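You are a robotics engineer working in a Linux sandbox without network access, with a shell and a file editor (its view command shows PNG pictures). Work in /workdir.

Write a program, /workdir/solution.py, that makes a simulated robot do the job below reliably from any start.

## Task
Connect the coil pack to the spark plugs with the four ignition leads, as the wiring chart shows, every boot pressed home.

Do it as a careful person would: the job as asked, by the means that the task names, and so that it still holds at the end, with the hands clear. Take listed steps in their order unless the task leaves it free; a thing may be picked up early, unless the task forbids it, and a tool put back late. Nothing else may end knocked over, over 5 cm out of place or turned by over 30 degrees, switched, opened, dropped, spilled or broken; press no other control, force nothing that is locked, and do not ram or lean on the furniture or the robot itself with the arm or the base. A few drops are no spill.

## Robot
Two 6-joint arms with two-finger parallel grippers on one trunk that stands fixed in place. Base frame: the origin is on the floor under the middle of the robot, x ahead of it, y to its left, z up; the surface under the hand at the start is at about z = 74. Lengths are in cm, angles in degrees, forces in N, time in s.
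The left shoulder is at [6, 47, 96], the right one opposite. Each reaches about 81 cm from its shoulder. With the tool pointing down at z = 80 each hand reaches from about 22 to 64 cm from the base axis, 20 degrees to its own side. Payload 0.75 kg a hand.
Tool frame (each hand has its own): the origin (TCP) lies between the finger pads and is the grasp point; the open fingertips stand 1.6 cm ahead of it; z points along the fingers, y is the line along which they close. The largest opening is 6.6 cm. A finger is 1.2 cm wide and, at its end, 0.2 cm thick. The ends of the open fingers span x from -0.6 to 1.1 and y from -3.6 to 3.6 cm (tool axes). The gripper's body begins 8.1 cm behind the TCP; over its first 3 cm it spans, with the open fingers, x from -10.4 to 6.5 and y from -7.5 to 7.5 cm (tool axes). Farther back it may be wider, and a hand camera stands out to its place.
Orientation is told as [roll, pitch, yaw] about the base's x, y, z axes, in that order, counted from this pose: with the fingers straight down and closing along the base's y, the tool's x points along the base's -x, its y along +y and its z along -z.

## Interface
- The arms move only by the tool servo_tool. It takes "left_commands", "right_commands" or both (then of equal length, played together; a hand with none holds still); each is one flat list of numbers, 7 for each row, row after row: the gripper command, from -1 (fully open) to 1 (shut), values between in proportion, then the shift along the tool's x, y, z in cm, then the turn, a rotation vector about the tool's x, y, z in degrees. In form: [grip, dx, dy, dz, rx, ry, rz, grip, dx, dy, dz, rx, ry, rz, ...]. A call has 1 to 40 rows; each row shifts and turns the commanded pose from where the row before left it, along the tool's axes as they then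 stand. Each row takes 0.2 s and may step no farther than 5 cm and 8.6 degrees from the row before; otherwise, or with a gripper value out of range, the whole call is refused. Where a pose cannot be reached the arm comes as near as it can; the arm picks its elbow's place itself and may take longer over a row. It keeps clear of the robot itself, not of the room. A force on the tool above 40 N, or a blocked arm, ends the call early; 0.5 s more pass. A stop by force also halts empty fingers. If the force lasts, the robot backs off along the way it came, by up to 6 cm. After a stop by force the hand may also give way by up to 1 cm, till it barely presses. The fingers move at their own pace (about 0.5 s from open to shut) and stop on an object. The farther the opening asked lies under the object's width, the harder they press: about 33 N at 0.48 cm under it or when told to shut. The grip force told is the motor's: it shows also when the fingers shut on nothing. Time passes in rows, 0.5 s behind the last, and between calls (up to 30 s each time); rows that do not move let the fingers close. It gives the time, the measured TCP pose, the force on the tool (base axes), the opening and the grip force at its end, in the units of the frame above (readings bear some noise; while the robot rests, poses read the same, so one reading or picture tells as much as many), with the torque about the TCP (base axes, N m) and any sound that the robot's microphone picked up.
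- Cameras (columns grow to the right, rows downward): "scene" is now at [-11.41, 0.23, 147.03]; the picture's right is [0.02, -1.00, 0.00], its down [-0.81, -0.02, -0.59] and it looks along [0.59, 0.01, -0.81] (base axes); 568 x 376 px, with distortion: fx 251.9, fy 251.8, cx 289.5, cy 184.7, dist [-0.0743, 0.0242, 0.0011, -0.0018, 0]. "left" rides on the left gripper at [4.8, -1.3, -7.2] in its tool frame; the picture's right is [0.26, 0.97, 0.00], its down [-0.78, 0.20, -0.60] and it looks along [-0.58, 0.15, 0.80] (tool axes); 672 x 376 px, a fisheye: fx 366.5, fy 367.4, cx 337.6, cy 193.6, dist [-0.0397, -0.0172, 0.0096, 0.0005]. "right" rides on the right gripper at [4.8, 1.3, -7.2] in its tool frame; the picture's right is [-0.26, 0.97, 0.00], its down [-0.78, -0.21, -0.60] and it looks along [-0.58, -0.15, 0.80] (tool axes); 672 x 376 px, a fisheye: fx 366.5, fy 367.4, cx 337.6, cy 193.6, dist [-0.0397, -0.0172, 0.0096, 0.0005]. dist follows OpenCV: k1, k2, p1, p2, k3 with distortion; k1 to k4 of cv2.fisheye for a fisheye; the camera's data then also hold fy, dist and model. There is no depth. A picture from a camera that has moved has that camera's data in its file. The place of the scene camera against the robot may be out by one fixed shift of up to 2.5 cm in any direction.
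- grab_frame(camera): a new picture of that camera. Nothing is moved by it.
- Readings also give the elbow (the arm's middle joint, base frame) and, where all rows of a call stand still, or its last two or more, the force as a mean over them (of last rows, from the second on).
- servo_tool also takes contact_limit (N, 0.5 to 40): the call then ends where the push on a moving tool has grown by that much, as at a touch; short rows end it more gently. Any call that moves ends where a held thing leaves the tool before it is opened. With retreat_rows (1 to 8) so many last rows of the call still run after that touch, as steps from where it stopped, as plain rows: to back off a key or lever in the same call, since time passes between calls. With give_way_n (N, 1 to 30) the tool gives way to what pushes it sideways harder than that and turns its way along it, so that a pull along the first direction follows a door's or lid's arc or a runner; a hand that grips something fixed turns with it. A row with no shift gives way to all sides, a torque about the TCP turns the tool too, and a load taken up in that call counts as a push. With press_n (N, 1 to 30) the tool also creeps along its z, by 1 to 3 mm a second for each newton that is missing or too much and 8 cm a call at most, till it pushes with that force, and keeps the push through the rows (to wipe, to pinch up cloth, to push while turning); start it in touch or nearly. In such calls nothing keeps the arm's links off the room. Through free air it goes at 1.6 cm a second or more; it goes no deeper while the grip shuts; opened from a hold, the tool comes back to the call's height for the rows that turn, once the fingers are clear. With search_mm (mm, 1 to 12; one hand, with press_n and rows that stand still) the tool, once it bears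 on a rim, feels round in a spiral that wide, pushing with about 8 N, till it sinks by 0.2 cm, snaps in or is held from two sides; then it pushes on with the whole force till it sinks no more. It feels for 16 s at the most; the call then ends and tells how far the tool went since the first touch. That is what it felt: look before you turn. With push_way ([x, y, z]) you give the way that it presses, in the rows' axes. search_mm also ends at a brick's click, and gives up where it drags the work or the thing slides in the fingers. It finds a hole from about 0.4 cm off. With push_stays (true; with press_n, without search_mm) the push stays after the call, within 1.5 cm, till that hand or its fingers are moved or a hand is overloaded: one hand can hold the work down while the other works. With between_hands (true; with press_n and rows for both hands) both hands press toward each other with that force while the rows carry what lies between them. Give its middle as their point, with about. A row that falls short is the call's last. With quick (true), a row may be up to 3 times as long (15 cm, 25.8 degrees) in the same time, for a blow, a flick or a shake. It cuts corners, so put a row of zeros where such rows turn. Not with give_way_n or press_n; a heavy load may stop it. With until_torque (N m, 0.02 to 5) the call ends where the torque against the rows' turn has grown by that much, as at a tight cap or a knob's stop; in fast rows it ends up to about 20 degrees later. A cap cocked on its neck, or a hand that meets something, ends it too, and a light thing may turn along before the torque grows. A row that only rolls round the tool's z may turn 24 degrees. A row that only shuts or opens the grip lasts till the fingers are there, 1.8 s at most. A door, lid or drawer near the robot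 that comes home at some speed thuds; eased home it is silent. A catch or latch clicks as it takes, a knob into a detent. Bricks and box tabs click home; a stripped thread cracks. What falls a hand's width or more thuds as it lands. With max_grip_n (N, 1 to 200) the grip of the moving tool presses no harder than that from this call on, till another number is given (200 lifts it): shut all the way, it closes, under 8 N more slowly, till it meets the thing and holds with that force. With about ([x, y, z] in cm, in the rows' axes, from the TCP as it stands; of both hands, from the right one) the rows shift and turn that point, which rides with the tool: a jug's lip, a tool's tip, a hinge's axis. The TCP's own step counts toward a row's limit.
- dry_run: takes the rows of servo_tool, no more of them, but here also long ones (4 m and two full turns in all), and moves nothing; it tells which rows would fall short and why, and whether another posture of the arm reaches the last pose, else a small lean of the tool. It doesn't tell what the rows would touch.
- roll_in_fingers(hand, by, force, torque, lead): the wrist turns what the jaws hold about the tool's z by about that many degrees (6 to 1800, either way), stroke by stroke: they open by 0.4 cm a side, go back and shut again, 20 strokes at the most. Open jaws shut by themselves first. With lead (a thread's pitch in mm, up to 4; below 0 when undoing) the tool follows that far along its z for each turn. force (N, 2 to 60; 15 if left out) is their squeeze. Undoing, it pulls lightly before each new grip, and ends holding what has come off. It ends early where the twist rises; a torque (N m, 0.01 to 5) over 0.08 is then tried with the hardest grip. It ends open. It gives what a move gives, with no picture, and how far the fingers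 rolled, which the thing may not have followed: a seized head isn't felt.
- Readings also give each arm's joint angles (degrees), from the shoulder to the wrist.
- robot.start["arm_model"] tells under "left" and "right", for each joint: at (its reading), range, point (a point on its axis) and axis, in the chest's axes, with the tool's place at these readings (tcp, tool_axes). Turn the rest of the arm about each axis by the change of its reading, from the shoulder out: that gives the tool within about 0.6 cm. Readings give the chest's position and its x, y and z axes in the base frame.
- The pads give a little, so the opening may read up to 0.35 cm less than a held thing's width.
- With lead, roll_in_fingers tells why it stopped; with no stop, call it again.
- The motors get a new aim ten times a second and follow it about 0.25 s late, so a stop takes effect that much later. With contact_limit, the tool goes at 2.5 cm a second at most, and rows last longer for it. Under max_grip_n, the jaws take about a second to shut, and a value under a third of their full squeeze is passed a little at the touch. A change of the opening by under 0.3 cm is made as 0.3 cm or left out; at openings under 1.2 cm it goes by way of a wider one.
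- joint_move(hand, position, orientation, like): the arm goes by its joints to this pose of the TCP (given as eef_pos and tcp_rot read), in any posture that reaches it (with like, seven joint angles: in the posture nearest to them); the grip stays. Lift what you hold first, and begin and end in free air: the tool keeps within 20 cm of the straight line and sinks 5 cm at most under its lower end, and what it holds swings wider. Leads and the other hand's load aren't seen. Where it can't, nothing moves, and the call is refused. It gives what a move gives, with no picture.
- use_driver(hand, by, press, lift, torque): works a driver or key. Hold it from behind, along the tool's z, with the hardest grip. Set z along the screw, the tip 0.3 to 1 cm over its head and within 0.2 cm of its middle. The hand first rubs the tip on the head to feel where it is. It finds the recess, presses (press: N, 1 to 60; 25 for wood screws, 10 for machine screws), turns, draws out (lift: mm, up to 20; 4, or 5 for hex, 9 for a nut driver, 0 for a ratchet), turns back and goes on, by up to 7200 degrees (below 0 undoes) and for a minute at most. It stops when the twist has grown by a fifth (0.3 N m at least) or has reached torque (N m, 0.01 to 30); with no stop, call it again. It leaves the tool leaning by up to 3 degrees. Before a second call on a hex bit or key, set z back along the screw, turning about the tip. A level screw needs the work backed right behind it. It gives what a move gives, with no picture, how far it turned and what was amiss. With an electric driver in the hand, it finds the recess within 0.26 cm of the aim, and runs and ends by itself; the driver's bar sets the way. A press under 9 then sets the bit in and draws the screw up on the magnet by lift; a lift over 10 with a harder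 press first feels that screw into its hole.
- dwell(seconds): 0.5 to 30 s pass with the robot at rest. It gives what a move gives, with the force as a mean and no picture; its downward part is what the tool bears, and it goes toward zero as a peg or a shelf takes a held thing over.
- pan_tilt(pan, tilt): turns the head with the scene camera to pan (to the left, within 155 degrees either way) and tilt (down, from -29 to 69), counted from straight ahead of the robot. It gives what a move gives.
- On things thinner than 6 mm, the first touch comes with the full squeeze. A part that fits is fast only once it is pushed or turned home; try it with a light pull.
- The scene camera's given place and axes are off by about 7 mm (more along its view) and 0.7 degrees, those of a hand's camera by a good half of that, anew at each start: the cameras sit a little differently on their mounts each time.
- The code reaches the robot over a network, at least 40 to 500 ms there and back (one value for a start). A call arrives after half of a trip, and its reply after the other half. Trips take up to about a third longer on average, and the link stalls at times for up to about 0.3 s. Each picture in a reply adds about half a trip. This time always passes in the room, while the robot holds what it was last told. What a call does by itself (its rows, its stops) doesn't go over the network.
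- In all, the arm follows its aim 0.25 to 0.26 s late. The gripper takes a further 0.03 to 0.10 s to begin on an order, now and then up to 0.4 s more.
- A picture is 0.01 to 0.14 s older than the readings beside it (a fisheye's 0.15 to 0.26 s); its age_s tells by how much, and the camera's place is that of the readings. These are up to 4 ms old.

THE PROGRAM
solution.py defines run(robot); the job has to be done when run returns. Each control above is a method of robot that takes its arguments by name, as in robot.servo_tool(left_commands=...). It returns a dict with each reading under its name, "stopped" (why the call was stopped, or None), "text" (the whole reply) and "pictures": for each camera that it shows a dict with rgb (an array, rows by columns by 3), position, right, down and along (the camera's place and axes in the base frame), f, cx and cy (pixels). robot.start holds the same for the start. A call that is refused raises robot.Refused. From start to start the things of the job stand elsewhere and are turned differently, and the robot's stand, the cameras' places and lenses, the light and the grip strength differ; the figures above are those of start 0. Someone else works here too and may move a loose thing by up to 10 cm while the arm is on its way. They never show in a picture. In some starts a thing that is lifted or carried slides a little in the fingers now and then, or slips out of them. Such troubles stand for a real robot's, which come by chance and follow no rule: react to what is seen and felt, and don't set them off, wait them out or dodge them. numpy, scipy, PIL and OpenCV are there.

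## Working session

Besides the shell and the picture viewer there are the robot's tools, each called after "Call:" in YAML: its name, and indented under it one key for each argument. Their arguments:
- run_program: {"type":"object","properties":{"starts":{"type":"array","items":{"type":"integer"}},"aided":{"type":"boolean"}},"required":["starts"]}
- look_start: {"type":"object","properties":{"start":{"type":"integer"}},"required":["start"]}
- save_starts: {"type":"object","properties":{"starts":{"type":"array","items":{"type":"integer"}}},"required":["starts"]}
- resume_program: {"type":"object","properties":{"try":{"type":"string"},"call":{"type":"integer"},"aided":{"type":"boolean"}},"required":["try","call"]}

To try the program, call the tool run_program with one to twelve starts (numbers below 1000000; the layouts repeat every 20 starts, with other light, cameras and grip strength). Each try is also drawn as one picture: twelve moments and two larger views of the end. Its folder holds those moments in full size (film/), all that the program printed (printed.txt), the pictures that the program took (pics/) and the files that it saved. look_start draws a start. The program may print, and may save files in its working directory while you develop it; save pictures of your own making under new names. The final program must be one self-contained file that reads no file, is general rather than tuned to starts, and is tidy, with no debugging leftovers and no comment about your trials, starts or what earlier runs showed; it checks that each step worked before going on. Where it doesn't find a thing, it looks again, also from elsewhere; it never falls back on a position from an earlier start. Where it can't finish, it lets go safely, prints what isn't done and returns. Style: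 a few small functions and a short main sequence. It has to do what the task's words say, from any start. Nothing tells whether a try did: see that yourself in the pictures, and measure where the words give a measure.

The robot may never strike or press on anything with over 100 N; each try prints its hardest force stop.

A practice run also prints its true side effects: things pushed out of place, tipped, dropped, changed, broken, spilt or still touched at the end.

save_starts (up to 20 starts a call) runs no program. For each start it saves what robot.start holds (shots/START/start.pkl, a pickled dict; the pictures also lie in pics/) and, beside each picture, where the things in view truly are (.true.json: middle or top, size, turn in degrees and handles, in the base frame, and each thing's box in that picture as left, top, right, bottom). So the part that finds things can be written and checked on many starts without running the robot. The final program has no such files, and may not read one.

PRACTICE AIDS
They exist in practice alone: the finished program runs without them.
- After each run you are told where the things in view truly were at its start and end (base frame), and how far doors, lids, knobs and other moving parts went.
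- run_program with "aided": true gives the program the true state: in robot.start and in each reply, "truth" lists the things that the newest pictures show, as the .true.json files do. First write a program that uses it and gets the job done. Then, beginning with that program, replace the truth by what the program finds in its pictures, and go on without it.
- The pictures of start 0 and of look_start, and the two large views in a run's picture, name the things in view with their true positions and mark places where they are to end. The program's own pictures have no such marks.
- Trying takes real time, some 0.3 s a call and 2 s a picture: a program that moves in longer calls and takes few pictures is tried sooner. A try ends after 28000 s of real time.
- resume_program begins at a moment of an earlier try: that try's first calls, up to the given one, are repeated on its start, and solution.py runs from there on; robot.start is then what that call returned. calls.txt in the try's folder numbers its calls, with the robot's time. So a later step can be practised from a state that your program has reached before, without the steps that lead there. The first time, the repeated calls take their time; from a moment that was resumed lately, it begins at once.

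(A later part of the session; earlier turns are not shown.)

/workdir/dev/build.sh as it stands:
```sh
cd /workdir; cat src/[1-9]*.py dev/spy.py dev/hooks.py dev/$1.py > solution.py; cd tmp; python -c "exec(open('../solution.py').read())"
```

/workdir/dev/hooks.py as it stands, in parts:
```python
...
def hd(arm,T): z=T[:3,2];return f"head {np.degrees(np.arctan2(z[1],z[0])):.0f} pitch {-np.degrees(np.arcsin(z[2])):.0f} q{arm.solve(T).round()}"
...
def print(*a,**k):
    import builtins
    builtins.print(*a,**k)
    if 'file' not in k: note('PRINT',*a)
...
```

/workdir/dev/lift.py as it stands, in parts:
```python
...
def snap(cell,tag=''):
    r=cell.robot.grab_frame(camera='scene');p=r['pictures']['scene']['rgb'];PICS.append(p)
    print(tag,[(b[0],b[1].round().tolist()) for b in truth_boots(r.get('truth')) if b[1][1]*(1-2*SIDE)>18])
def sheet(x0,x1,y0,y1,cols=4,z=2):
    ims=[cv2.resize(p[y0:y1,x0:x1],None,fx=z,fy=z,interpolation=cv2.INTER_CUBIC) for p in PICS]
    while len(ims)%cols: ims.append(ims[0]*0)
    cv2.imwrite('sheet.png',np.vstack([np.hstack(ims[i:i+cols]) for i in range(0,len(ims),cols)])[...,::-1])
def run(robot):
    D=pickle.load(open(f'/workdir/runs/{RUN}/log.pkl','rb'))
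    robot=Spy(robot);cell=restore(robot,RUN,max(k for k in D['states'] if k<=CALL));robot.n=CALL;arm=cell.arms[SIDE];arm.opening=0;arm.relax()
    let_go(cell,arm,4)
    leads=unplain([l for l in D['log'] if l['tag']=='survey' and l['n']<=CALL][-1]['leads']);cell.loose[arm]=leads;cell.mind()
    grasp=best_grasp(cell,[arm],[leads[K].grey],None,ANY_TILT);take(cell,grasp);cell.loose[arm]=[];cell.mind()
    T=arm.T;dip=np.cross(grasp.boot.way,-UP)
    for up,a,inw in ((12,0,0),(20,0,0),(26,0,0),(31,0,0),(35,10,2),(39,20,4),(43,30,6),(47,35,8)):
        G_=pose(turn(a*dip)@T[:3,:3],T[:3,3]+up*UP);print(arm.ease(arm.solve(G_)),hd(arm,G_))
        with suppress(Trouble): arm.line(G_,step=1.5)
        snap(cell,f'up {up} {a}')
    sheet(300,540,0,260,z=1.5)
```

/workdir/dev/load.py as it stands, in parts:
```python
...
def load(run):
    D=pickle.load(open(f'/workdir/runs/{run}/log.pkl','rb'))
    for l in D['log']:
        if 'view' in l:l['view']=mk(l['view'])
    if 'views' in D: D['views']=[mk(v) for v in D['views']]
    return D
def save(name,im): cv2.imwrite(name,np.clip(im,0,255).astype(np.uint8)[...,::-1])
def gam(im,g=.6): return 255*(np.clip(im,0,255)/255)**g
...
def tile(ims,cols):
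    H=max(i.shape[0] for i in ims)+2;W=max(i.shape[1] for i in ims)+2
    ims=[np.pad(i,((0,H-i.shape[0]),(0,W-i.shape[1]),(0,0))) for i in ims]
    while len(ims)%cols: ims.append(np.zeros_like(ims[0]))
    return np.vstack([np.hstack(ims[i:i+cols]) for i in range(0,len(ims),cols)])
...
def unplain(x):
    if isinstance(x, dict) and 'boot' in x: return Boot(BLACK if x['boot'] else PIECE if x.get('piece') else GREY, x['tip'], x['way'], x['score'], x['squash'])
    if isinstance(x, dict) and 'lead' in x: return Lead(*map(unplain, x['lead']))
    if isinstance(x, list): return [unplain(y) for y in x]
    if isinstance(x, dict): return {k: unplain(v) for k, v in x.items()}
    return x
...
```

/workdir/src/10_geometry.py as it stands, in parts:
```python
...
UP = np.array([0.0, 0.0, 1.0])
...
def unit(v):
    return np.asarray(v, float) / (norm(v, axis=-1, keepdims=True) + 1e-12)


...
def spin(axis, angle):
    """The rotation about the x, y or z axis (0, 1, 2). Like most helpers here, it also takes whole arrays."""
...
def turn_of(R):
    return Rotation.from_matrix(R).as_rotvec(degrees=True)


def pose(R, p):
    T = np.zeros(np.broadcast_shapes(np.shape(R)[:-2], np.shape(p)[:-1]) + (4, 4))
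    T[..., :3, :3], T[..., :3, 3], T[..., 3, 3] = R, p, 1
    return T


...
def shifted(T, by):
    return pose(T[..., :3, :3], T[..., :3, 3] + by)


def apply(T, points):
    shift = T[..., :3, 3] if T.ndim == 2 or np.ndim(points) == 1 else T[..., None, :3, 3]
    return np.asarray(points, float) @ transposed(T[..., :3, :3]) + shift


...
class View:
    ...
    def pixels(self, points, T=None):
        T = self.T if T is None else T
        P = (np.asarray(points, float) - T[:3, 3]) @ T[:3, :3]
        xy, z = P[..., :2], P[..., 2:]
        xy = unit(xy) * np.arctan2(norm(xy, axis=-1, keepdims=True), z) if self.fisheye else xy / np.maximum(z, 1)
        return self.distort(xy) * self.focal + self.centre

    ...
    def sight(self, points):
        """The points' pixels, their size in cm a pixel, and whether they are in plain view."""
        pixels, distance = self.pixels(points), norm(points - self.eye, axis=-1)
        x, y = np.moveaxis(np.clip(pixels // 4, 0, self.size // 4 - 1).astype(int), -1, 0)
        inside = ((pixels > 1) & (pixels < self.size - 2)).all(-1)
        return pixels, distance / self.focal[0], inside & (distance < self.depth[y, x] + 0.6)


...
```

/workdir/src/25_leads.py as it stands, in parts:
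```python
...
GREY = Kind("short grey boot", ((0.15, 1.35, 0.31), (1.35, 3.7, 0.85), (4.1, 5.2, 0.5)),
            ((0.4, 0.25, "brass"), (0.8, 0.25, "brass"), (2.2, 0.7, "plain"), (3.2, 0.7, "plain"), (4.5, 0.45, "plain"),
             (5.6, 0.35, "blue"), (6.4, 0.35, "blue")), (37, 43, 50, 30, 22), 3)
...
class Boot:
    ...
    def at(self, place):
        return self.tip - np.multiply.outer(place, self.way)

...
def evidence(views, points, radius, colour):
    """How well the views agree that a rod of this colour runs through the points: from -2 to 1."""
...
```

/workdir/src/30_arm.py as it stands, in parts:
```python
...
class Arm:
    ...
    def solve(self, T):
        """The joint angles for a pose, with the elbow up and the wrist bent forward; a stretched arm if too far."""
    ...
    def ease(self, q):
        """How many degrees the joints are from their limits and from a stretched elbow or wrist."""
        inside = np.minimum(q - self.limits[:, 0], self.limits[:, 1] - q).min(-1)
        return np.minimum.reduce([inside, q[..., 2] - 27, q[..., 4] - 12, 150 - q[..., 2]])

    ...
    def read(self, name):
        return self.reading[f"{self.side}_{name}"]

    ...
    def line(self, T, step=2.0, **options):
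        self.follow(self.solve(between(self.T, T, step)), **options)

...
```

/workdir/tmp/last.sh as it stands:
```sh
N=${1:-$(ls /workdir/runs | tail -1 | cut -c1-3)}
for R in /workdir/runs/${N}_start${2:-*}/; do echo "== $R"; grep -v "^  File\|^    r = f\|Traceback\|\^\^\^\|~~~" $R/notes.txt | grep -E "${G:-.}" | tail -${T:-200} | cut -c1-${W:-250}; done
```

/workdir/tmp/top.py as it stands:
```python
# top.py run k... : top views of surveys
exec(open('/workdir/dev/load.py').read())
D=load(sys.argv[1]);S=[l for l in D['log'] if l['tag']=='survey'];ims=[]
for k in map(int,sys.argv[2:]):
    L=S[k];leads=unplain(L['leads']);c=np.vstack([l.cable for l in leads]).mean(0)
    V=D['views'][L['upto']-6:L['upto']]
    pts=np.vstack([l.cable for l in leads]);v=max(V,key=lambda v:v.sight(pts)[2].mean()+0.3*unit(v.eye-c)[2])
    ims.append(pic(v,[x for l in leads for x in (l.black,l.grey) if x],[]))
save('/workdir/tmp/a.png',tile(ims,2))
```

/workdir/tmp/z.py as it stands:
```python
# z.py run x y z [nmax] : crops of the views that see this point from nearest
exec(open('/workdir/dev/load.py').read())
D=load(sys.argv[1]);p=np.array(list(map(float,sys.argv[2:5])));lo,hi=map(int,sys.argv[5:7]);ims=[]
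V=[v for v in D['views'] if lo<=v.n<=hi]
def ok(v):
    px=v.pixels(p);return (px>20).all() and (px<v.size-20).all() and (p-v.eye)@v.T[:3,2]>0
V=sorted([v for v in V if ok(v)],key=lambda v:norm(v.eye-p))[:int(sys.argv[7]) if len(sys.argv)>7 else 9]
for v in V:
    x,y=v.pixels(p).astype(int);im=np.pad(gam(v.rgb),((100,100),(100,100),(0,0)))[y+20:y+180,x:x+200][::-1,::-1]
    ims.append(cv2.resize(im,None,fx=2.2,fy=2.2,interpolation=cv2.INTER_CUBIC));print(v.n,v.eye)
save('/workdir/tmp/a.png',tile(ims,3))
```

```bash
cd /workdir; python - <<'E'
s=open('dev/lift.py').read()
i=s.index("    T=arm.T;dip")
s=s[:i]+'''    T=arm.T;B=leads[1-K];mouth=(B.black.at(8)+B.cable[-1])/2;bend=B.cable[18];toward=unit((mouth-bend)*[1,1,0]);print(mouth,bend,toward)
    hang=grasp.boot.at(GREY.length+9);d=(bend-hang)*[1,1,0];print(hang,d)
    for up,k,t in ((20,0.5,0),(30,1,0),(33,1,0),(33,1,6),(33,1,12),(33,1,17),(38,1,17),(43,1,17)):
        G_=shifted(T,up*UP+k*d+t*toward);print(arm.ease(arm.solve(G_)),hd(arm,G_))
        with suppress(Trouble): arm.line(G_,step=1.5)
        snap(cell,f'up {up} {t}')
    sheet(300,540,20,280,z=1.5)
'''
open('dev/lift2.py','w').write(s)
E
sh dev/build.sh lift2
```

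```text
(no output)
```

Call:
resume_program:
  try: "035_start6"
  call: 235
  aided: true

```text
start 6: the program ran to its end; ended at 494 s after 28 calls; force stops 0; side effects: ht coil is still touched; picture: runs/045_start6/film.png
truly, at the start (base frame, cm): blue ignition lead middle [41.4, 31.1, 74.6]; long black boot middle [27.9, 30.8, 75.3], turned -78.0 degrees; short grey boot middle [30.7, 26.5, 74.8], turned -79.0 degrees; blue ignition lead middle [46.0, 19.4, 74.6]; long black boot middle [32.8, 22.2, 75.3], turned -91.0 degrees; short grey boot middle [34.5, 17.3, 74.8], turned -92.0 degrees; blue ignition lead middle [37.7, -32.8, 75.0]; long black boot middle [25.0, -27.9, 75.2], turned -101.0 degrees; short grey boot middle [26.2, -32.1, 74.9], turned -106.0 degrees; blue ignition lead middle [42.1, -38.0, 74.8]; long black boot middle [31.0, -45.7, 75.3], turned -46.0 degrees; short grey boot middle [35.4, -47.4, 74.8], turned -48.0 degrees; wiring chart middle [67.7, 3.9, 87.3], turned -83.0 degrees
truly, at the end (base frame, cm): blue ignition lead middle [41.4, 31.1, 74.6]; long black boot middle [27.9, 30.8, 75.3], turned -78.0 degrees; short grey boot middle [30.7, 26.5, 74.8], turned -79.0 degrees; blue ignition lead middle [37.0, -6.6, 92.4]; long black boot middle [43.0, -1.5, 80.2], turned -121.0 degrees; short grey boot middle [30.5, -10.4, 80.8], turned -108.0 degrees; blue ignition lead middle [31.1, -35.9, 81.0]; long black boot middle [25.4, -26.1, 75.2], turned 174.0 degrees; short grey boot middle [24.4, -28.4, 75.6], turned 134.0 degrees; blue ignition lead middle [29.5, -35.2, 101.4]; long black boot middle [31.8, -37.8, 80.7], turned 172.0 degrees; short grey boot middle [19.5, -39.0, 114.7], turned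 -48.0 degrees
[ 30.51 -30.78  75.13] [ 46.32 -34.46  74.87] [-0.97  0.23  0.  ]
[ 45.59 -39.03  74.86] [0.73 4.57 0.  ]
34.303364649033526 head -156 pitch 75 q[  8.   6. 104.  -4.  85. -34.]
up 20 0 [('black', [25.0, -27.0, 75.0]), ('grey', [26.0, -31.0, 75.0]), ('black', [30.0, -44.0, 76.0]), ('grey', [35.0, -45.0, 94.0])]
15.210977052971899 head -156 pitch 75 q[ 11.   4.  87.  -3. 104. -32.]
up 30 0 [('black', [26.0, -26.0, 75.0]), ('grey', [26.0, -31.0, 75.0]), ('black', [36.0, -35.0, 77.0]), ('grey', [36.0, -43.0, 104.0])]
9.437232453165336 head -156 pitch 75 q[ 11.   4.  81.  -4. 110. -32.]
up 33 0 [('black', [26.0, -26.0, 75.0]), ('grey', [26.0, -30.0, 75.0]), ('black', [36.0, -35.0, 77.0]), ('grey', [36.0, -43.0, 107.0])]
11.05948878120428 head -156 pitch 75 q[ 16.  -6.  93.  -2. 108. -27.]
up 33 6 [('black', [26.0, -26.0, 75.0]), ('grey', [26.0, -30.0, 75.0]), ('black', [36.0, -35.0, 78.0]), ('grey', [30.0, -41.0, 107.0])]
10.925618226501868 head -156 pitch 75 q[ 22. -16. 103.  -1. 108. -21.]
up 33 12 [('black', [26.0, -26.0, 75.0]), ('grey', [25.0, -30.0, 75.0]), ('black', [37.0, -35.0, 78.0]), ('grey', [24.0, -40.0, 108.0])]
9.874317167084598 head -156 pitch 75 q[ 29. -23. 109.   1. 109. -14.]
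up 33 17 [('black', [26.0, -26.0, 75.0]), ('grey', [25.0, -30.0, 75.0]), ('black', [37.0, -36.0, 78.0]), ('grey', [19.0, -39.0, 108.0])]
0.4926547122846898 head -156 pitch 75 q[ 29. -22.  99.   1. 119. -13.]
up 38 17 [('black', [26.0, -26.0, 75.0]), ('grey', [24.0, -29.0, 75.0]), ('black', [34.0, -37.0, 80.0]), ('grey', [20.0, -39.0, 112.0])]
-9.059303151366578 head -156 pitch 75 q[ 29. -19.  86.   2. 128. -13.]
up 43 17 [('black', [25.0, -26.0, 75.0]), ('grey', [24.0, -28.0, 76.0]), ('black', [32.0, -38.0, 81.0]), ('grey', [20.0, -39.0, 115.0])]
```

View /workdir/runs/045_start6/sheet.png

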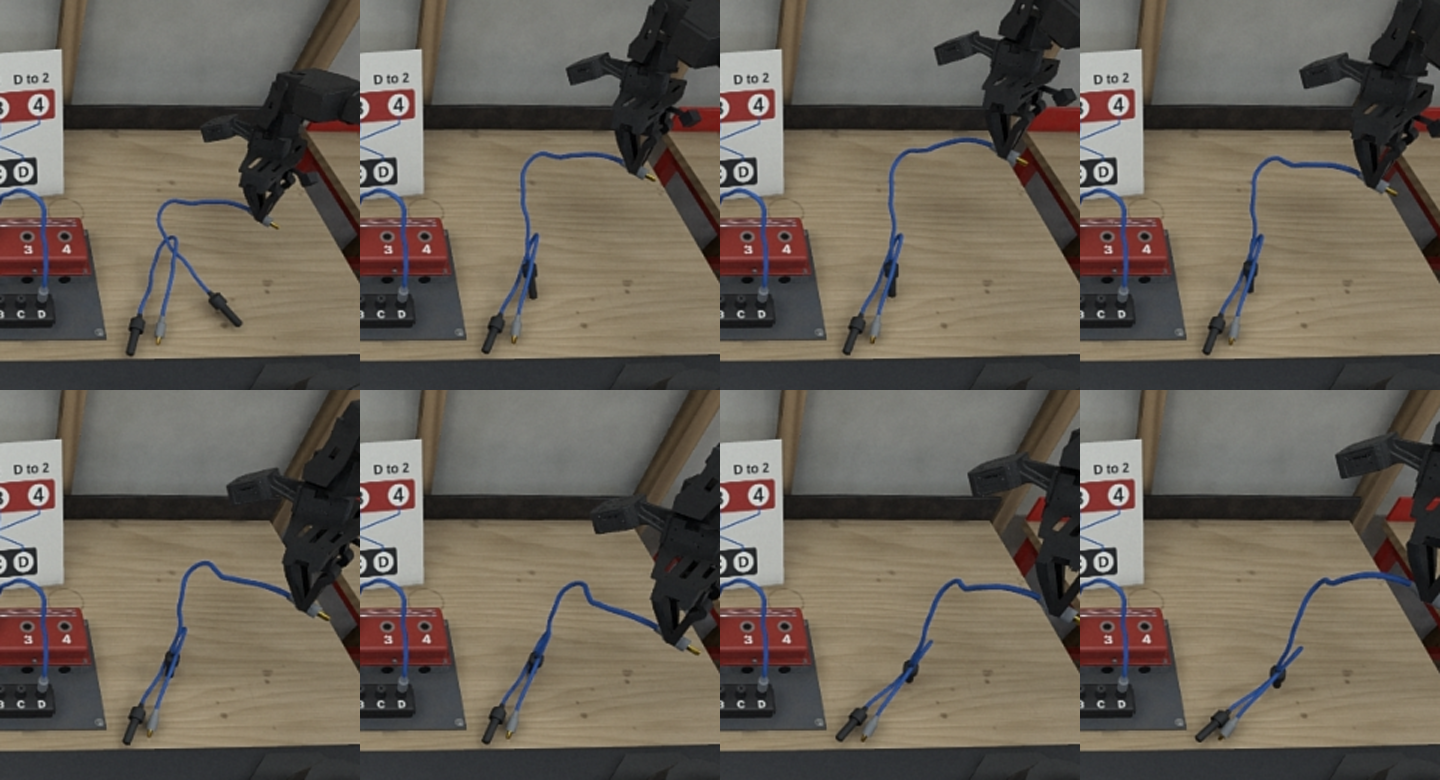

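View /workdir/runs/042_start6/sheet.png

```text
The path /workdir/runs/042_start6/sheet.png does not exist. Please provide a valid path.
```

```bash
cd /workdir; cat runs/042_start6/printed.txt | cut -c1-260; python tmp/top.py 035_start6 1 2 7 8 9 >/dev/null; cp tmp/a.png tmp/b.png;  G="survey|MOVE|STEP|PRINT" W=200 sh tmp/last.sh 035 0 | head -20; python tmp/top.py 035_start0 0 1 2 3
```

```text
start [('black', [25.0, -28.0, 75.0]), ('grey', [26.0, -32.0, 75.0]), ('black', [31.0, -46.0, 75.0]), ('grey', [35.0, -47.0, 75.0])]
28.160195962801623
up 12 0 [('black', [26.0, -26.0, 75.0]), ('grey', [26.0, -31.0, 75.0]), ('black', [31.0, -46.0, 87.0]), ('grey', [35.0, -49.0, 75.0])]
36.066853972789545
up 20 0 [('black', [25.0, -26.0, 75.0]), ('grey', [26.0, -30.0, 75.0]), ('black', [31.0, -46.0, 95.0]), ('grey', [37.0, -50.0, 75.0])]
26.986932016680967
up 26 0 [('black', [25.0, -26.0, 76.0]), ('grey', [26.0, -30.0, 75.0]), ('black', [31.0, -46.0, 101.0]), ('grey', [43.0, -46.0, 76.0])]
8.123284506462625
up 32 -10 [('black', [25.0, -26.0, 76.0]), ('grey', [26.0, -30.0, 76.0]), ('black', [31.0, -46.0, 108.0]), ('grey', [44.0, -45.0, 79.0])]
-10.170146380153568
Traceback (most recent call last):
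  File "solution.py", line 1785, in run
    arm.line(G_,step=1.5);snap(cell,f'up {up} {a}')
    ~~~~~~~~^^^^^^^^^^^^^
  File "solution.py", line 793, in line
    self.follow(self.solve(between(self.T, T, step)), **options)
    ~~~~~~~~~~~^^^^^^^^^^^^^^^^^^^^^^^^^^^^^^^^^^^^^^^^^^^^^^^^^
  File "solution.py", line 790, in follow
    self.send(self.tool(path - self.slip(path - self.slip(path)) + lead), **options)
    ~~~~~~~~~^^^^^^^^^^^^^^^^^^^^^^^^^^^^^^^^^^^^^^^^^^^^^^^^^^^^^^^^^^^^^^^^^^^^^^^
  File "solution.py", line 1678, in g
    r = f(*a, **k); after(r, *a, **k); return r
  File "solution.py", line 783, in send
    raise Trouble(f"the {self.side} arm was stopped ({stopped})")
<run_path>.Trouble: the right arm was stopped (out of reach)
== /workdir/runs/035_start0/
#58 t104 c7 STEP 2 False []
#77 t142 c26  survey 8 [black [29.4 43.6 75. ] [-0.91  0.41 -0.  ] s1.05 -> grey [30.2 37.2 74.6] [-0.93  0.37 -0.08] s0.69 n37 top75] True
#77 t142 c26  survey 8 [black [26.5 31.6 75.2] [-1.   -0.04  0.01] s0.97 -> grey [29.6 26.9 74.6] [-1.   -0.03  0.  ] s0.61 n37 top75] True
#77 t142 c26  MOVE_LEAD
#94 t192 c31 STEP 2 False []
#113 t233 c46  survey 15 [black [29.4 33.7 75.2] [-0.85 -0.53  0.01] s0.94 -> grey [34.6 31.7 74.7] [-0.88 -0.47  0.01] s0.59 n37 top75] True
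#113 t233 c46  survey 15 [black [26.7 47.5 75.1] [-1.   -0.06  0.  ] s0.86 -> grey [32.  38.5 74.5] [-0.94 -0.33 -0.08] s0.62 n37 top75] True
#113 t233 c46  MOVE_LEAD
#126 t274 c50 STEP 2 False []
#145 t312 c67  survey 22 [black [26.9 46.  75. ] [-0.94 -0.33 -0.01] s0.97 -> grey [32.6 40.4 74.5] [-0.87 -0.48 -0.1 ] s0.68 n37 top75] True
#145 t312 c67  survey 22 [black [29.9 33.  75.1] [-0.68 -0.73  0.  ] s0.94 -> grey [35.8 32.1 74.6] [-0.7  -0.72 -0.01] s0.66 n37 top75] True
#145 t312 c67  MOVE_LEAD
#158 t356 c71 STEP 2 False []
#177 t392 c85  survey 29 [black [30.3 24.3 74.8] [-0.99 -0.15 -0.07] s0.97 -> grey [33.9 22.9 74.7] [-1.    0.02  0.01] s0.48 n37 top76] False
#177 t392 c85  survey 29 [black [27.7 37.4 75.1] [-0.96  0.3  -0.01] s0.96 -> grey [28.5 28.4 74.7] [-1.    0.08 -0.01] s0.67 n37 top75] True
#254 t550 c100 STEP 2 False ['2']
#322 t672 c110 STEP 3 False ['2', 'D']
#341 t713 c126  survey 58 [black [ 26.6 -24.3  75.2] [-0.96 -0.29 -0.01] s1.05 -> grey [ 31.2 -27.9  74.7] [-0.96 -0.28 -0.01] s0.67 n37 top75] False
#341 t713 c126  survey 58 [black [ 19.7 -28.8  75.3] [-1.    0.05  0.01] s0.86 -> grey [ 22.8 -33.8  74.7] [-1.    0.05  0.  ] s0.64 n37 top75] False
```

View /workdir/tmp/a.png

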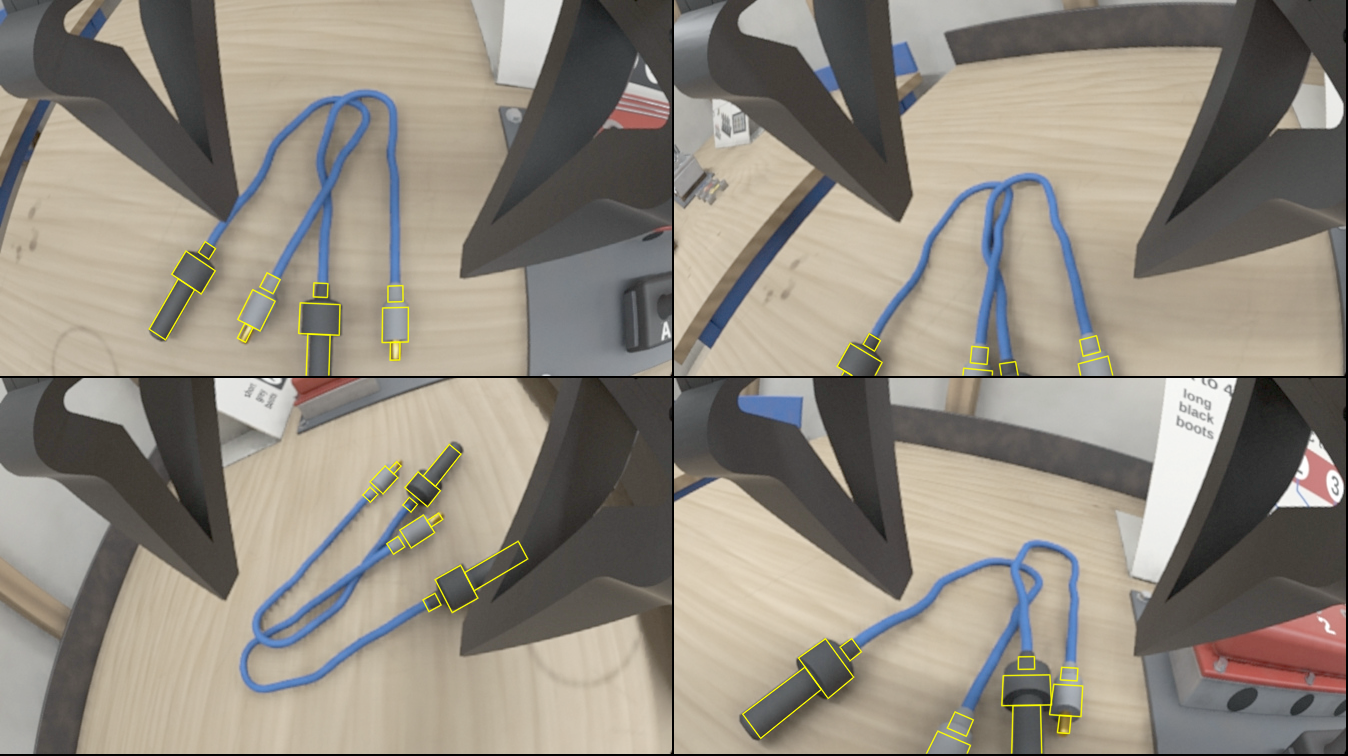

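View /workdir/tmp/b.png

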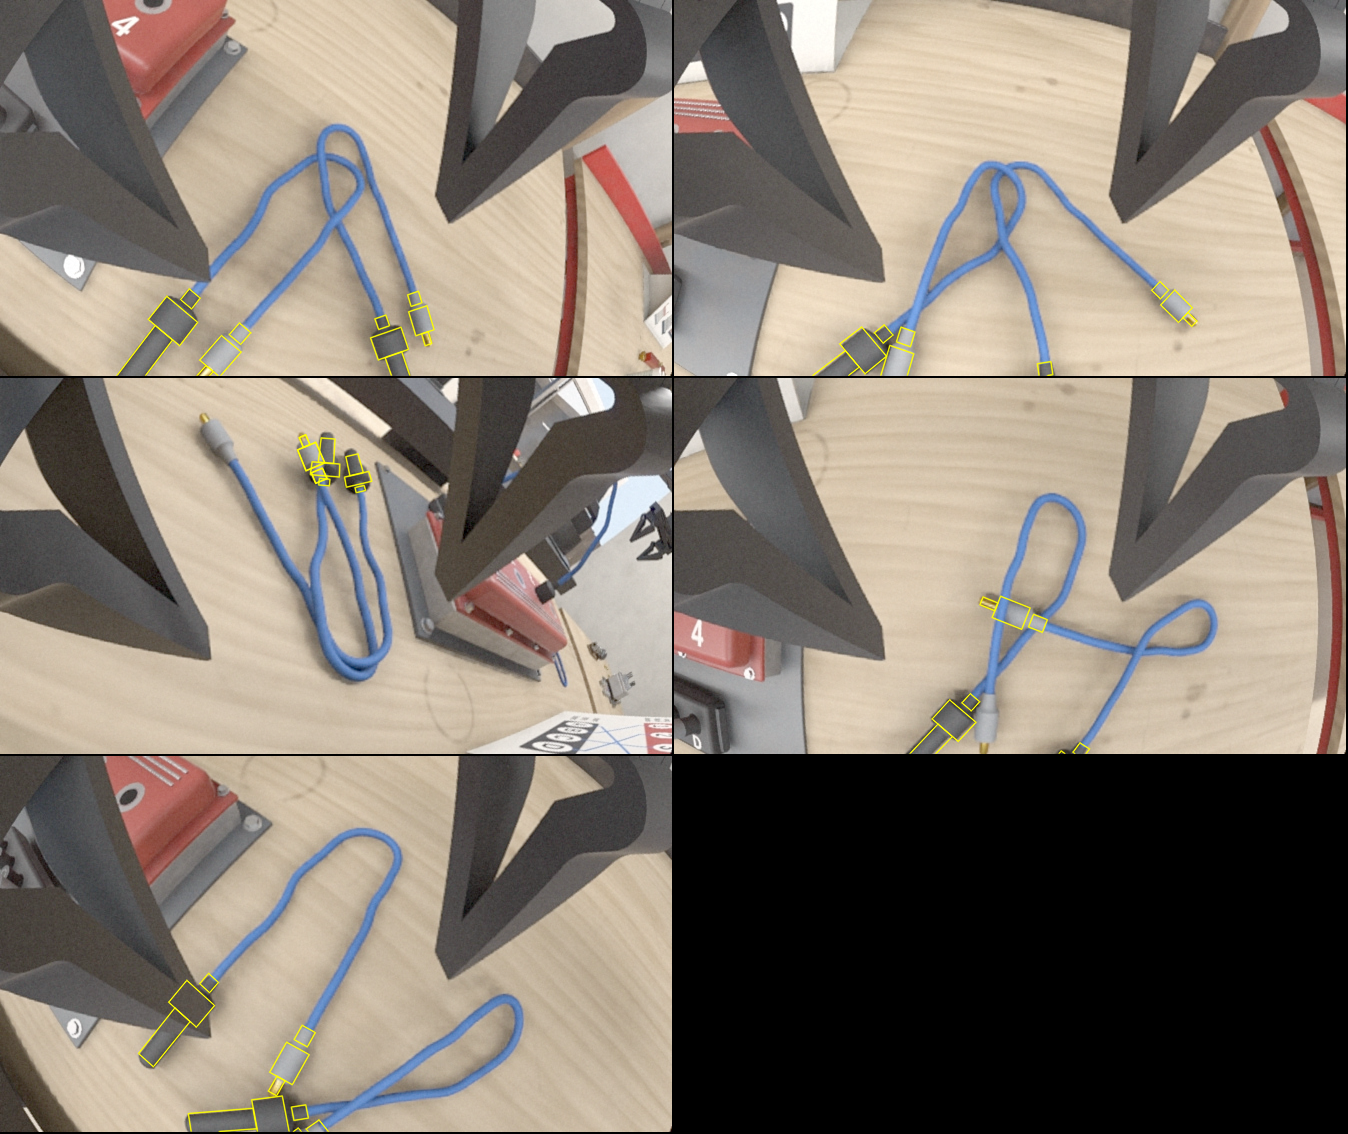

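```bash
cd /workdir; cat > tmp/seam.py <<'E'
exec(open('/workdir/dev/load.py').read())
seen=set()
for f in sorted(glob.glob('/workdir/runs/*/log.pkl'))[::-1]:
    run=f.split('/')[-2];s=int(run.split('start')[1])%20
    if s in seen or int(run[:3])>35: continue
    try: D=pickle.load(open(f,'rb'))
    except Exception as e: continue
    S=[l for l in D['log'] if l['tag']=='survey']
    if len(S)<2 or D.get('chart') is None: continue
    seen.add(s);C=D['chart'];F=pose(spin(2,turn_of(C[:3,:3]@spin(1,-28))[2]),C[:3,3]);out=[];sides=set()
    for L in S:
        leads=unplain(L['leads'])
        if not leads: continue
        side=np.sign(leads[0].black.tip[1])
        if side in sides: continue
        sides.add(side)
        for l in leads:
            p=apply(inv(F),l.cable);d=np.hypot(np.minimum(p[:,0],0),np.maximum(np.abs(p[:,1])-21,0));i=d.argmin();out.append(f"{d[i]:.1f}@{p[i].round(1)}")
    print(run,*out)
E
python tmp/seam.py; ls shots | head -30
```

```text
035_start9 7.1@[ 1.1 28.1  0.2] 13.8@[-4.2 34.2  0.3] 15.2@[-13.4 -28.1   0. ] 7.1@[ -7.1 -20.7   0.2]
035_start6 2.3@[-2.3 15.8  0.2] 9.8@[-6.8 28.1  0.6] 19.0@[-14.1 -33.8   0.6] 21.6@[-17.9 -33.2   0.3]
035_start4 8.6@[-3.6 28.8  0.4] 20.2@[-6.5 40.1  0.5] 0.0@[  0.3 -14.7   0. ] 13.6@[ -7.5 -32.4   0.3]
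035_start19 4.7@[-4.7 16.9  0.4] 13.3@[-11.9  27.    0.3] 15.7@[-10.  -33.2   0.3] 0.5@[  1.8 -21.5   0.4]
035_start13 0.0@[ 3.4 20.5  1.2] 19.2@[-7.6 38.6  0.4] 22.2@[ -8.3 -41.6   1.1] 12.6@[ -9.8 -29.    0.2]
035_start0 13.4@[-5.7 33.2  0.3] 11.2@[-4.6 31.2  0.9] 1.3@[ -1.3 -16.7   0.5] 10.5@[ -8.  -27.8   0.2]
028_start5 22.9@[-22.6  24.5   0.5] 16.7@[-16.7  21.1   0.4] 13.8@[ -0.6 -34.8   0.5] 27.6@[  2.8 -48.6   0.5]
028_start18 19.4@[-7.8 38.7  0.3] 15.3@[-15.3  19.1   0.4] 17.3@[-14.3 -30.7   0.5] 13.1@[ -7.3 -31.9   0.1]
028_start17 14.4@[-7.1 33.5  0. ] 16.2@[-5.7 36.2  1.2] 14.0@[-13.2 -25.7   0.2] 5.6@[ -2.6 -26.    0.2]
028_start15 14.4@[-13.7  25.4   0.4] 16.7@[-16.7   8.5   0.1] 3.3@[  4.4 -24.3   0.4] 13.8@[ -2.5 -34.6   0.5]
028_start14 18.0@[-17.   27.    0.3] 9.9@[ -9.9 -13.    0.3] 7.5@[ -7.3 -22.6   0.4]
028_start11 15.8@[ 3.2 36.8  0.3] 15.9@[ 3.4 36.9  0.4] 18.2@[-18.2 -14.6   0.4] 9.3@[ -9.1 -22.5   0.5]
025_start8 25.8@[-16.5  40.9   0.3] 5.7@[-5.7 13.8  0.1] 34.0@[-18.3 -49.6   0.1] 14.1@[ -9.9 -31.    0.2]
025_start3 13.2@[-13.2  11.    0.3] 11.2@[-11.2  18.2   0.2] 33.3@[ -6.4 -53.7   0.9]
025_start2 17.0@[-3.1 37.7  0.3] 4.2@[-4.2 19.9  0.1] 10.1@[-10.1 -20.7   0.5] 14.9@[ -7.7 -33.7   0.3]
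025_start1 17.1@[-7.7 36.2  0.4] 19.6@[-19.3  24.3   0.3] 7.8@[ -2.  -28.6   0.1] 11.5@[-11.5 -18.7   0.2]
0
1
10
11
12
13
14
15
16
17
18
19
2
3
4
5
6
7
8
9
```

```bash
cd /workdir; G="survey|MOVE|STEP|PRINT|wiring" W=200 sh tmp/last.sh 035 4 | head -14;  G="survey|MOVE|STEP|PRINT|wiring" W=200 sh tmp/last.sh 035 13 | head -14; python tmp/z.py 035_start4 57 -22 74.5 0 260 6; cp tmp/a.png tmp/b.png; python tmp/z.py 035_start13 60 27 74.5 0 410 6
```

```text
== /workdir/runs/035_start4/
#58 t126 c8 wiring {'1': 'B', '2': 'D', '3': 'C', '4': 'A'} 2 engine [53.04 -4.75] chart [ 64.8  -13.53] -8.0
#58 t126 c8 STEP 2 False []
#77 t169 c23  survey 8 [black [42.4 21.2 75.1] [-1.    0.03 -0.01] s0.83 -> grey [45.6 16.3 74.7] [-1.    0.04 -0.01] s0.69 n37 top75] False
#77 t169 c23  survey 8 [black [41.4 34.5 75.2] [-0.99  0.1  -0.  ] s0.71 -> grey [44.3 29.4 74.7] [-0.99  0.11 -0.01] s0.53 n37 top75] False
#145 t326 c36 STEP 2 False ['2']
#205 t442 c46 STEP 3 False ['2', 'D']
#236 t526 c68  survey 38 [black [ 40.9 -27.5  75.1] [-1.    0.05 -0.01] s0.87 -> None n37 top75] False
#236 t526 c68  survey 38 [black [ 29.  -41.7  75.1] [-1.    0.08 -0.01] s0.79 -> grey [ 32.  -46.8  74.6] [-1.    0.08 -0.01] s0.45 n37 top75] False
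#303 t681 c83 STEP 3 False ['2', '3', 'D']
#345 t755 c90 PRINT Setback: the right hand has no room to plug in the short grey boot
#386 t868 c105 STEP 3 False ['2', '3', 'D']
#449 t1009 c118 STEP 1 False ['2', '3', 'C', 'D']
#468 t1051 c129  survey 84 [black [42.3 21.1 75.2] [-1.    0.03  0.  ] s1.00 -> grey [45.6 16.3 74.8] [-1.    0.04  0.01] s0.85 n37 top75] False
== /workdir/runs/035_start13/
#58 t114 c7 wiring {'1': 'B', '2': 'D', '3': 'C', '4': 'A'} 2 engine [48.17  4.97] chart [60.68  8.77] -1.0
#58 t114 c7 STEP 2 False []
#89 t170 c26  survey 12 [black [40.  30.9 75.2] [-1.   -0.07 -0.01] s0.98 -> None n37 top77] False
#89 t170 c26  survey 12 [black [38.6 46.5 75.1] [-0.92 -0.39 -0.01] s0.57 -> grey [43.6 43.3 74.8] [-0.92 -0.38  0.02] s0.72 n37 top75] False
#161 t308 c40 STEP 2 False ['2']
#222 t418 c50 STEP 3 False ['2', 'D']
#242 t458 c67  survey 38 [black [ 41.2 -28.5  75.3] [-0.93  0.37 -0.  ] s0.97 -> grey [ 42.5 -34.2  74.8] [-0.93  0.37  0.01] s0.64 n37 top75] False
#242 t458 c67  survey 38 [black [ 26.5 -19.6  75.2] [-1.   -0.02 -0.01] s0.88 -> grey [ 29.9 -24.4  74.8] [-1.   -0.01 -0.  ] s0.67 n37 top75] False
#307 t601 c86 STEP 3 False ['2', '3', 'D']
#363 t717 c99 STEP 1 False ['2', '3', 'C', 'D']
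#394 t779 c115  survey 68 [black [40.1 30.8 75.2] [-1.   -0.07 -0.  ] s0.97 -> None n37 top75] False
#557 t1063 c156 STEP 1 False ['1', '2', '3', 'C', 'D']
#557 t1063 c156 PRINT Setback: the short grey boot is not in sight
236 [ 53.33 -25.61  94.64]
233 [ 52.37 -30.97  93.86]
230 [ 45.98 -40.44  85.41]
148 [37.87 -8.25 87.17]
218 [ 34.32 -20.73  88.77]
227 [ 48.24 -46.77  84.63]
83 [48.26 27.99 91.24]
86 [46.37 27.13 91.15]
385 [46.35 35.17 89.57]
394 [53.61 46.87 83.37]
388 [47.39 34.77 91.9 ]
391 [60.95 44.94 89.13]
```

```bash
cd /workdir; cp tmp/a.png tmp/m0.png; python tmp/z.py 035_start4 62.5 -31 74.5 0 240 6; python -c "
import cv2,numpy as np
a,b=cv2.imread('/workdir/tmp/a.png'),cv2.imread('/workdir/tmp/m0.png');cv2.imwrite('/workdir/tmp/a.png',np.vstack([a,b]))"
```

```text
233 [ 52.37 -30.97  93.86]
230 [ 45.98 -40.44  85.41]
236 [ 53.33 -25.61  94.64]
227 [ 48.24 -46.77  84.63]
212 [ 43.36 -27.26  99.98]
218 [ 34.32 -20.73  88.77]
```

View /workdir/tmp/a.png

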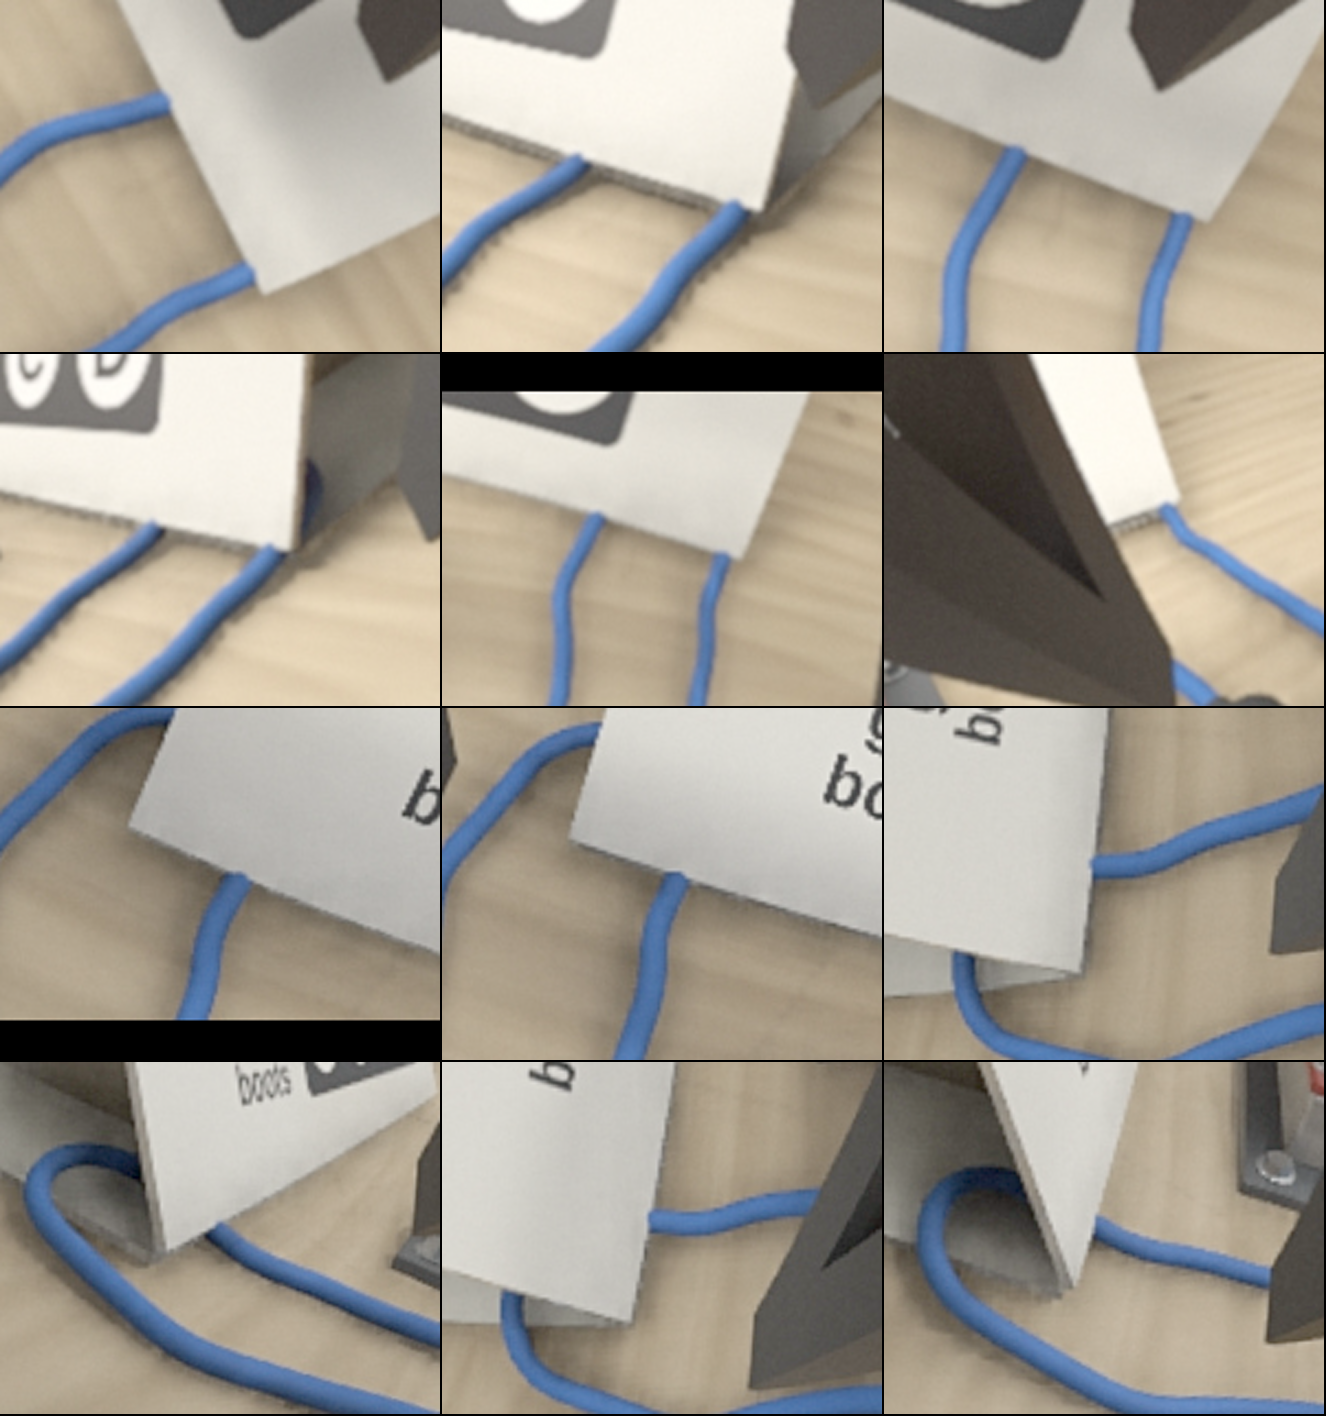

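```bash
cd /workdir; cat > tmp/seam2.py <<'E'
exec(open('/workdir/dev/load.py').read())
ims=[]
for run,k,s in (('035_start4',1,-1),('035_start13',0,1),('035_start0',4,-1),('035_start19',1,-1)):
    D=load(run);L=[l for l in D['log'] if l['tag']=='survey'][k];prev=max([l['upto'] for l in D['log'] if l.get('upto',999)<L['upto']],default=2)
    V=D['views'][prev:L['upto']];F=D['chart']@pose(spin(1,-28),np.zeros(3));print(run,len(V))
    d=np.arange(0,8,0.25)
    for x,z in ((-0.3,0.5),(-0.6,0.5),(-0.3,0.75)):
        P=apply(F,np.column_stack([d*0+x,s*(21-d),d*0+z]));print(x,z,np.round(evidence(V,P,0.35,'blue'),1))
    K=apply(F,[0,21*s,0]);V=sorted([v for v in V if v.sight(K+0.5*UP)[2]],key=lambda v:norm(v.eye-K))[:3]
    for v in V:
        x,y=v.pixels(K).astype(int);im=cv2.resize(np.pad(gam(v.rgb),((100,100),(100,100),(0,0)))[y+50:y+150,x+30:x+170],None,fx=3,fy=3,interpolation=cv2.INTER_CUBIC).copy()
        for p in list(apply(F,[[0,s*(21-i),0] for i in range(7)]))+list(apply(D['chart'],[[0,21*s,i] for i in range(1,4)])):
            cv2.circle(im,tuple(((v.pixels(p)-[x-70,y-50]+0.5)*3).astype(int).tolist()),2,(255,0,0),-1)
        ims.append(im[::-1,::-1])
    while len(ims)%3: ims.append(ims[0]*0)
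save('/workdir/tmp/a.png',tile(ims,3))
E
python tmp/seam2.py
```

```text
035_start4 10
-0.3 0.5 [-0.7 -0.2  0.3  0.4 -0.2 -0.7 -0.9 -1.2 -1.2 -1.3 -1.5 -1.2 -1.3 -1.  -1.2 -1.3 -1.  -1.1 -0.9 -0.8 -0.8 -0.6 -0.2  0.2  0.1 -0.4 -0.8 -1.1 -1.5 -1.6 -1.7 -1.7]
-0.6 0.5 [-0.6 -0.   0.5  0.4 -0.2 -0.7 -1.  -1.2 -1.3 -1.4 -1.6 -1.5 -1.5 -1.3 -1.5 -1.5 -1.3 -1.3 -1.2 -0.8 -0.6 -0.4  0.1  0.4  0.2 -0.4 -0.7 -1.1 -1.4 -1.7 -1.7 -1.6]
-0.3 0.75 [-0.8 -0.4  0.   0.  -0.5 -0.9 -1.3 -1.4 -1.6 -1.6 -1.7 -1.7 -1.7 -1.7 -1.7 -1.6 -1.6 -1.5 -1.5 -1.3 -1.  -0.7 -0.3 -0.1 -0.3 -0.8 -1.2 -1.5 -1.7 -1.7 -1.7 -1.9]
035_start13 10
-0.3 0.5 [-1.3 -1.3 -1.5 -1.4 -1.5 -1.7 -1.7 -1.7 -1.7 -1.7 -1.5 -1.2 -0.9 -0.7 -0.8 -1.2 -1.4 -1.6 -1.6 -1.6 -1.6 -1.7 -1.7 -1.7 -1.7 -1.7 -1.7 -1.7 -1.7 -1.7 -1.7 -1.7]
-0.6 0.5 [-1.2 -1.4 -1.5 -1.7 -1.7 -1.7 -1.7 -1.7 -1.7 -1.5 -1.1 -0.8 -0.3 -0.1 -0.3 -0.7 -1.1 -1.2 -1.4 -1.2 -1.4 -1.3 -1.4 -1.3 -1.3 -1.3 -1.3 -1.3 -1.3 -1.3 -1.3 -1.2]
-0.3 0.75 [-1.  -1.7 -1.7 -1.7 -1.9 -1.9 -1.9 -1.9 -1.9 -1.9 -1.8 -1.5 -1.2 -1.1 -1.2 -1.5 -1.8 -1.9 -1.9 -1.9 -1.9 -1.9 -1.9 -1.9 -1.9 -1.9 -1.9 -1.9 -1.9 -1.9 -1.9 -1.9]
035_start0 6
-0.3 0.5 [-1.8 -1.8 -1.8 -1.8 -1.8 -1.8 -1.8 -1.5 -1.7 -1.5 -1.6 -1.6 -1.5 -1.4 -1.4 -1.3 -1.3 -1.3 -1.3 -1.3 -1.3 -1.4 -1.4 -1.4 -1.7 -1.5 -1.5 -1.2 -1.2 -1.2 -1.2 -1.5]
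-0.6 0.5 [-1.8 -1.8 -1.8 -1.8 -1.8 -1.8 -1.8 -1.8 -1.7 -1.6 -1.5 -1.3 -1.1 -1.  -0.9 -0.7 -0.8 -0.8 -0.9 -1.  -1.  -1.2 -1.4 -1.5 -1.6 -1.7 -1.7 -1.7 -1.8 -1.8 -1.8 -1.8]
-0.3 0.75 [-1.8 -1.8 -1.8 -1.8 -1.8 -1.8 -1.8 -1.8 -1.5 -1.8 -1.8 -1.7 -1.3 -1.6 -1.5 -1.5 -1.4 -1.5 -1.5 -1.7 -1.5 -1.5 -1.5 -1.8 -1.8 -1.8 -1.8 -1.8 -1.8 -1.8 -1.8 -1.8]
035_start19 6
-0.3 0.5 [-1.  -1.2 -1.7 -1.7 -1.7 -1.7 -1.7 -1.7 -1.7 -1.7 -1.7 -1.7 -1.7 -1.7 -1.7 -1.7 -1.6 -1.7 -1.7 -1.7 -1.3 -1.3 -1.3 -1.6 -1.6 -0.8 -1.6 -1.6 -1.6 -1.1 -1.1 -1.1]
-0.6 0.5 [-1.1 -1.5 -1.7 -1.7 -1.7 -1.7 -1.7 -1.7 -1.7 -1.7 -1.6 -1.7 -1.7 -1.7 -1.7 -1.7 -1.7 -1.7 -1.7 -1.6 -1.7 -1.3 -1.3 -1.3 -1.3 -1.6 -1.6 -1.6 -1.6 -1.6 -1.1 -0.8]
-0.3 0.75 [-1.3 -1.6 -1.5 -1.7 -1.7 -1.7 -1.7 -1.7 -1.7 -1.7 -1.7 -1.7 -1.7 -1.7 -1.7 -1.7 -1.7 -1.7 -1.7 -1.3 -1.3 -1.6 -1.6 -1.6 -1.6 -1.6 -1.1 -1.1 -1.1 -1.1 -1.1 -1.1]
```

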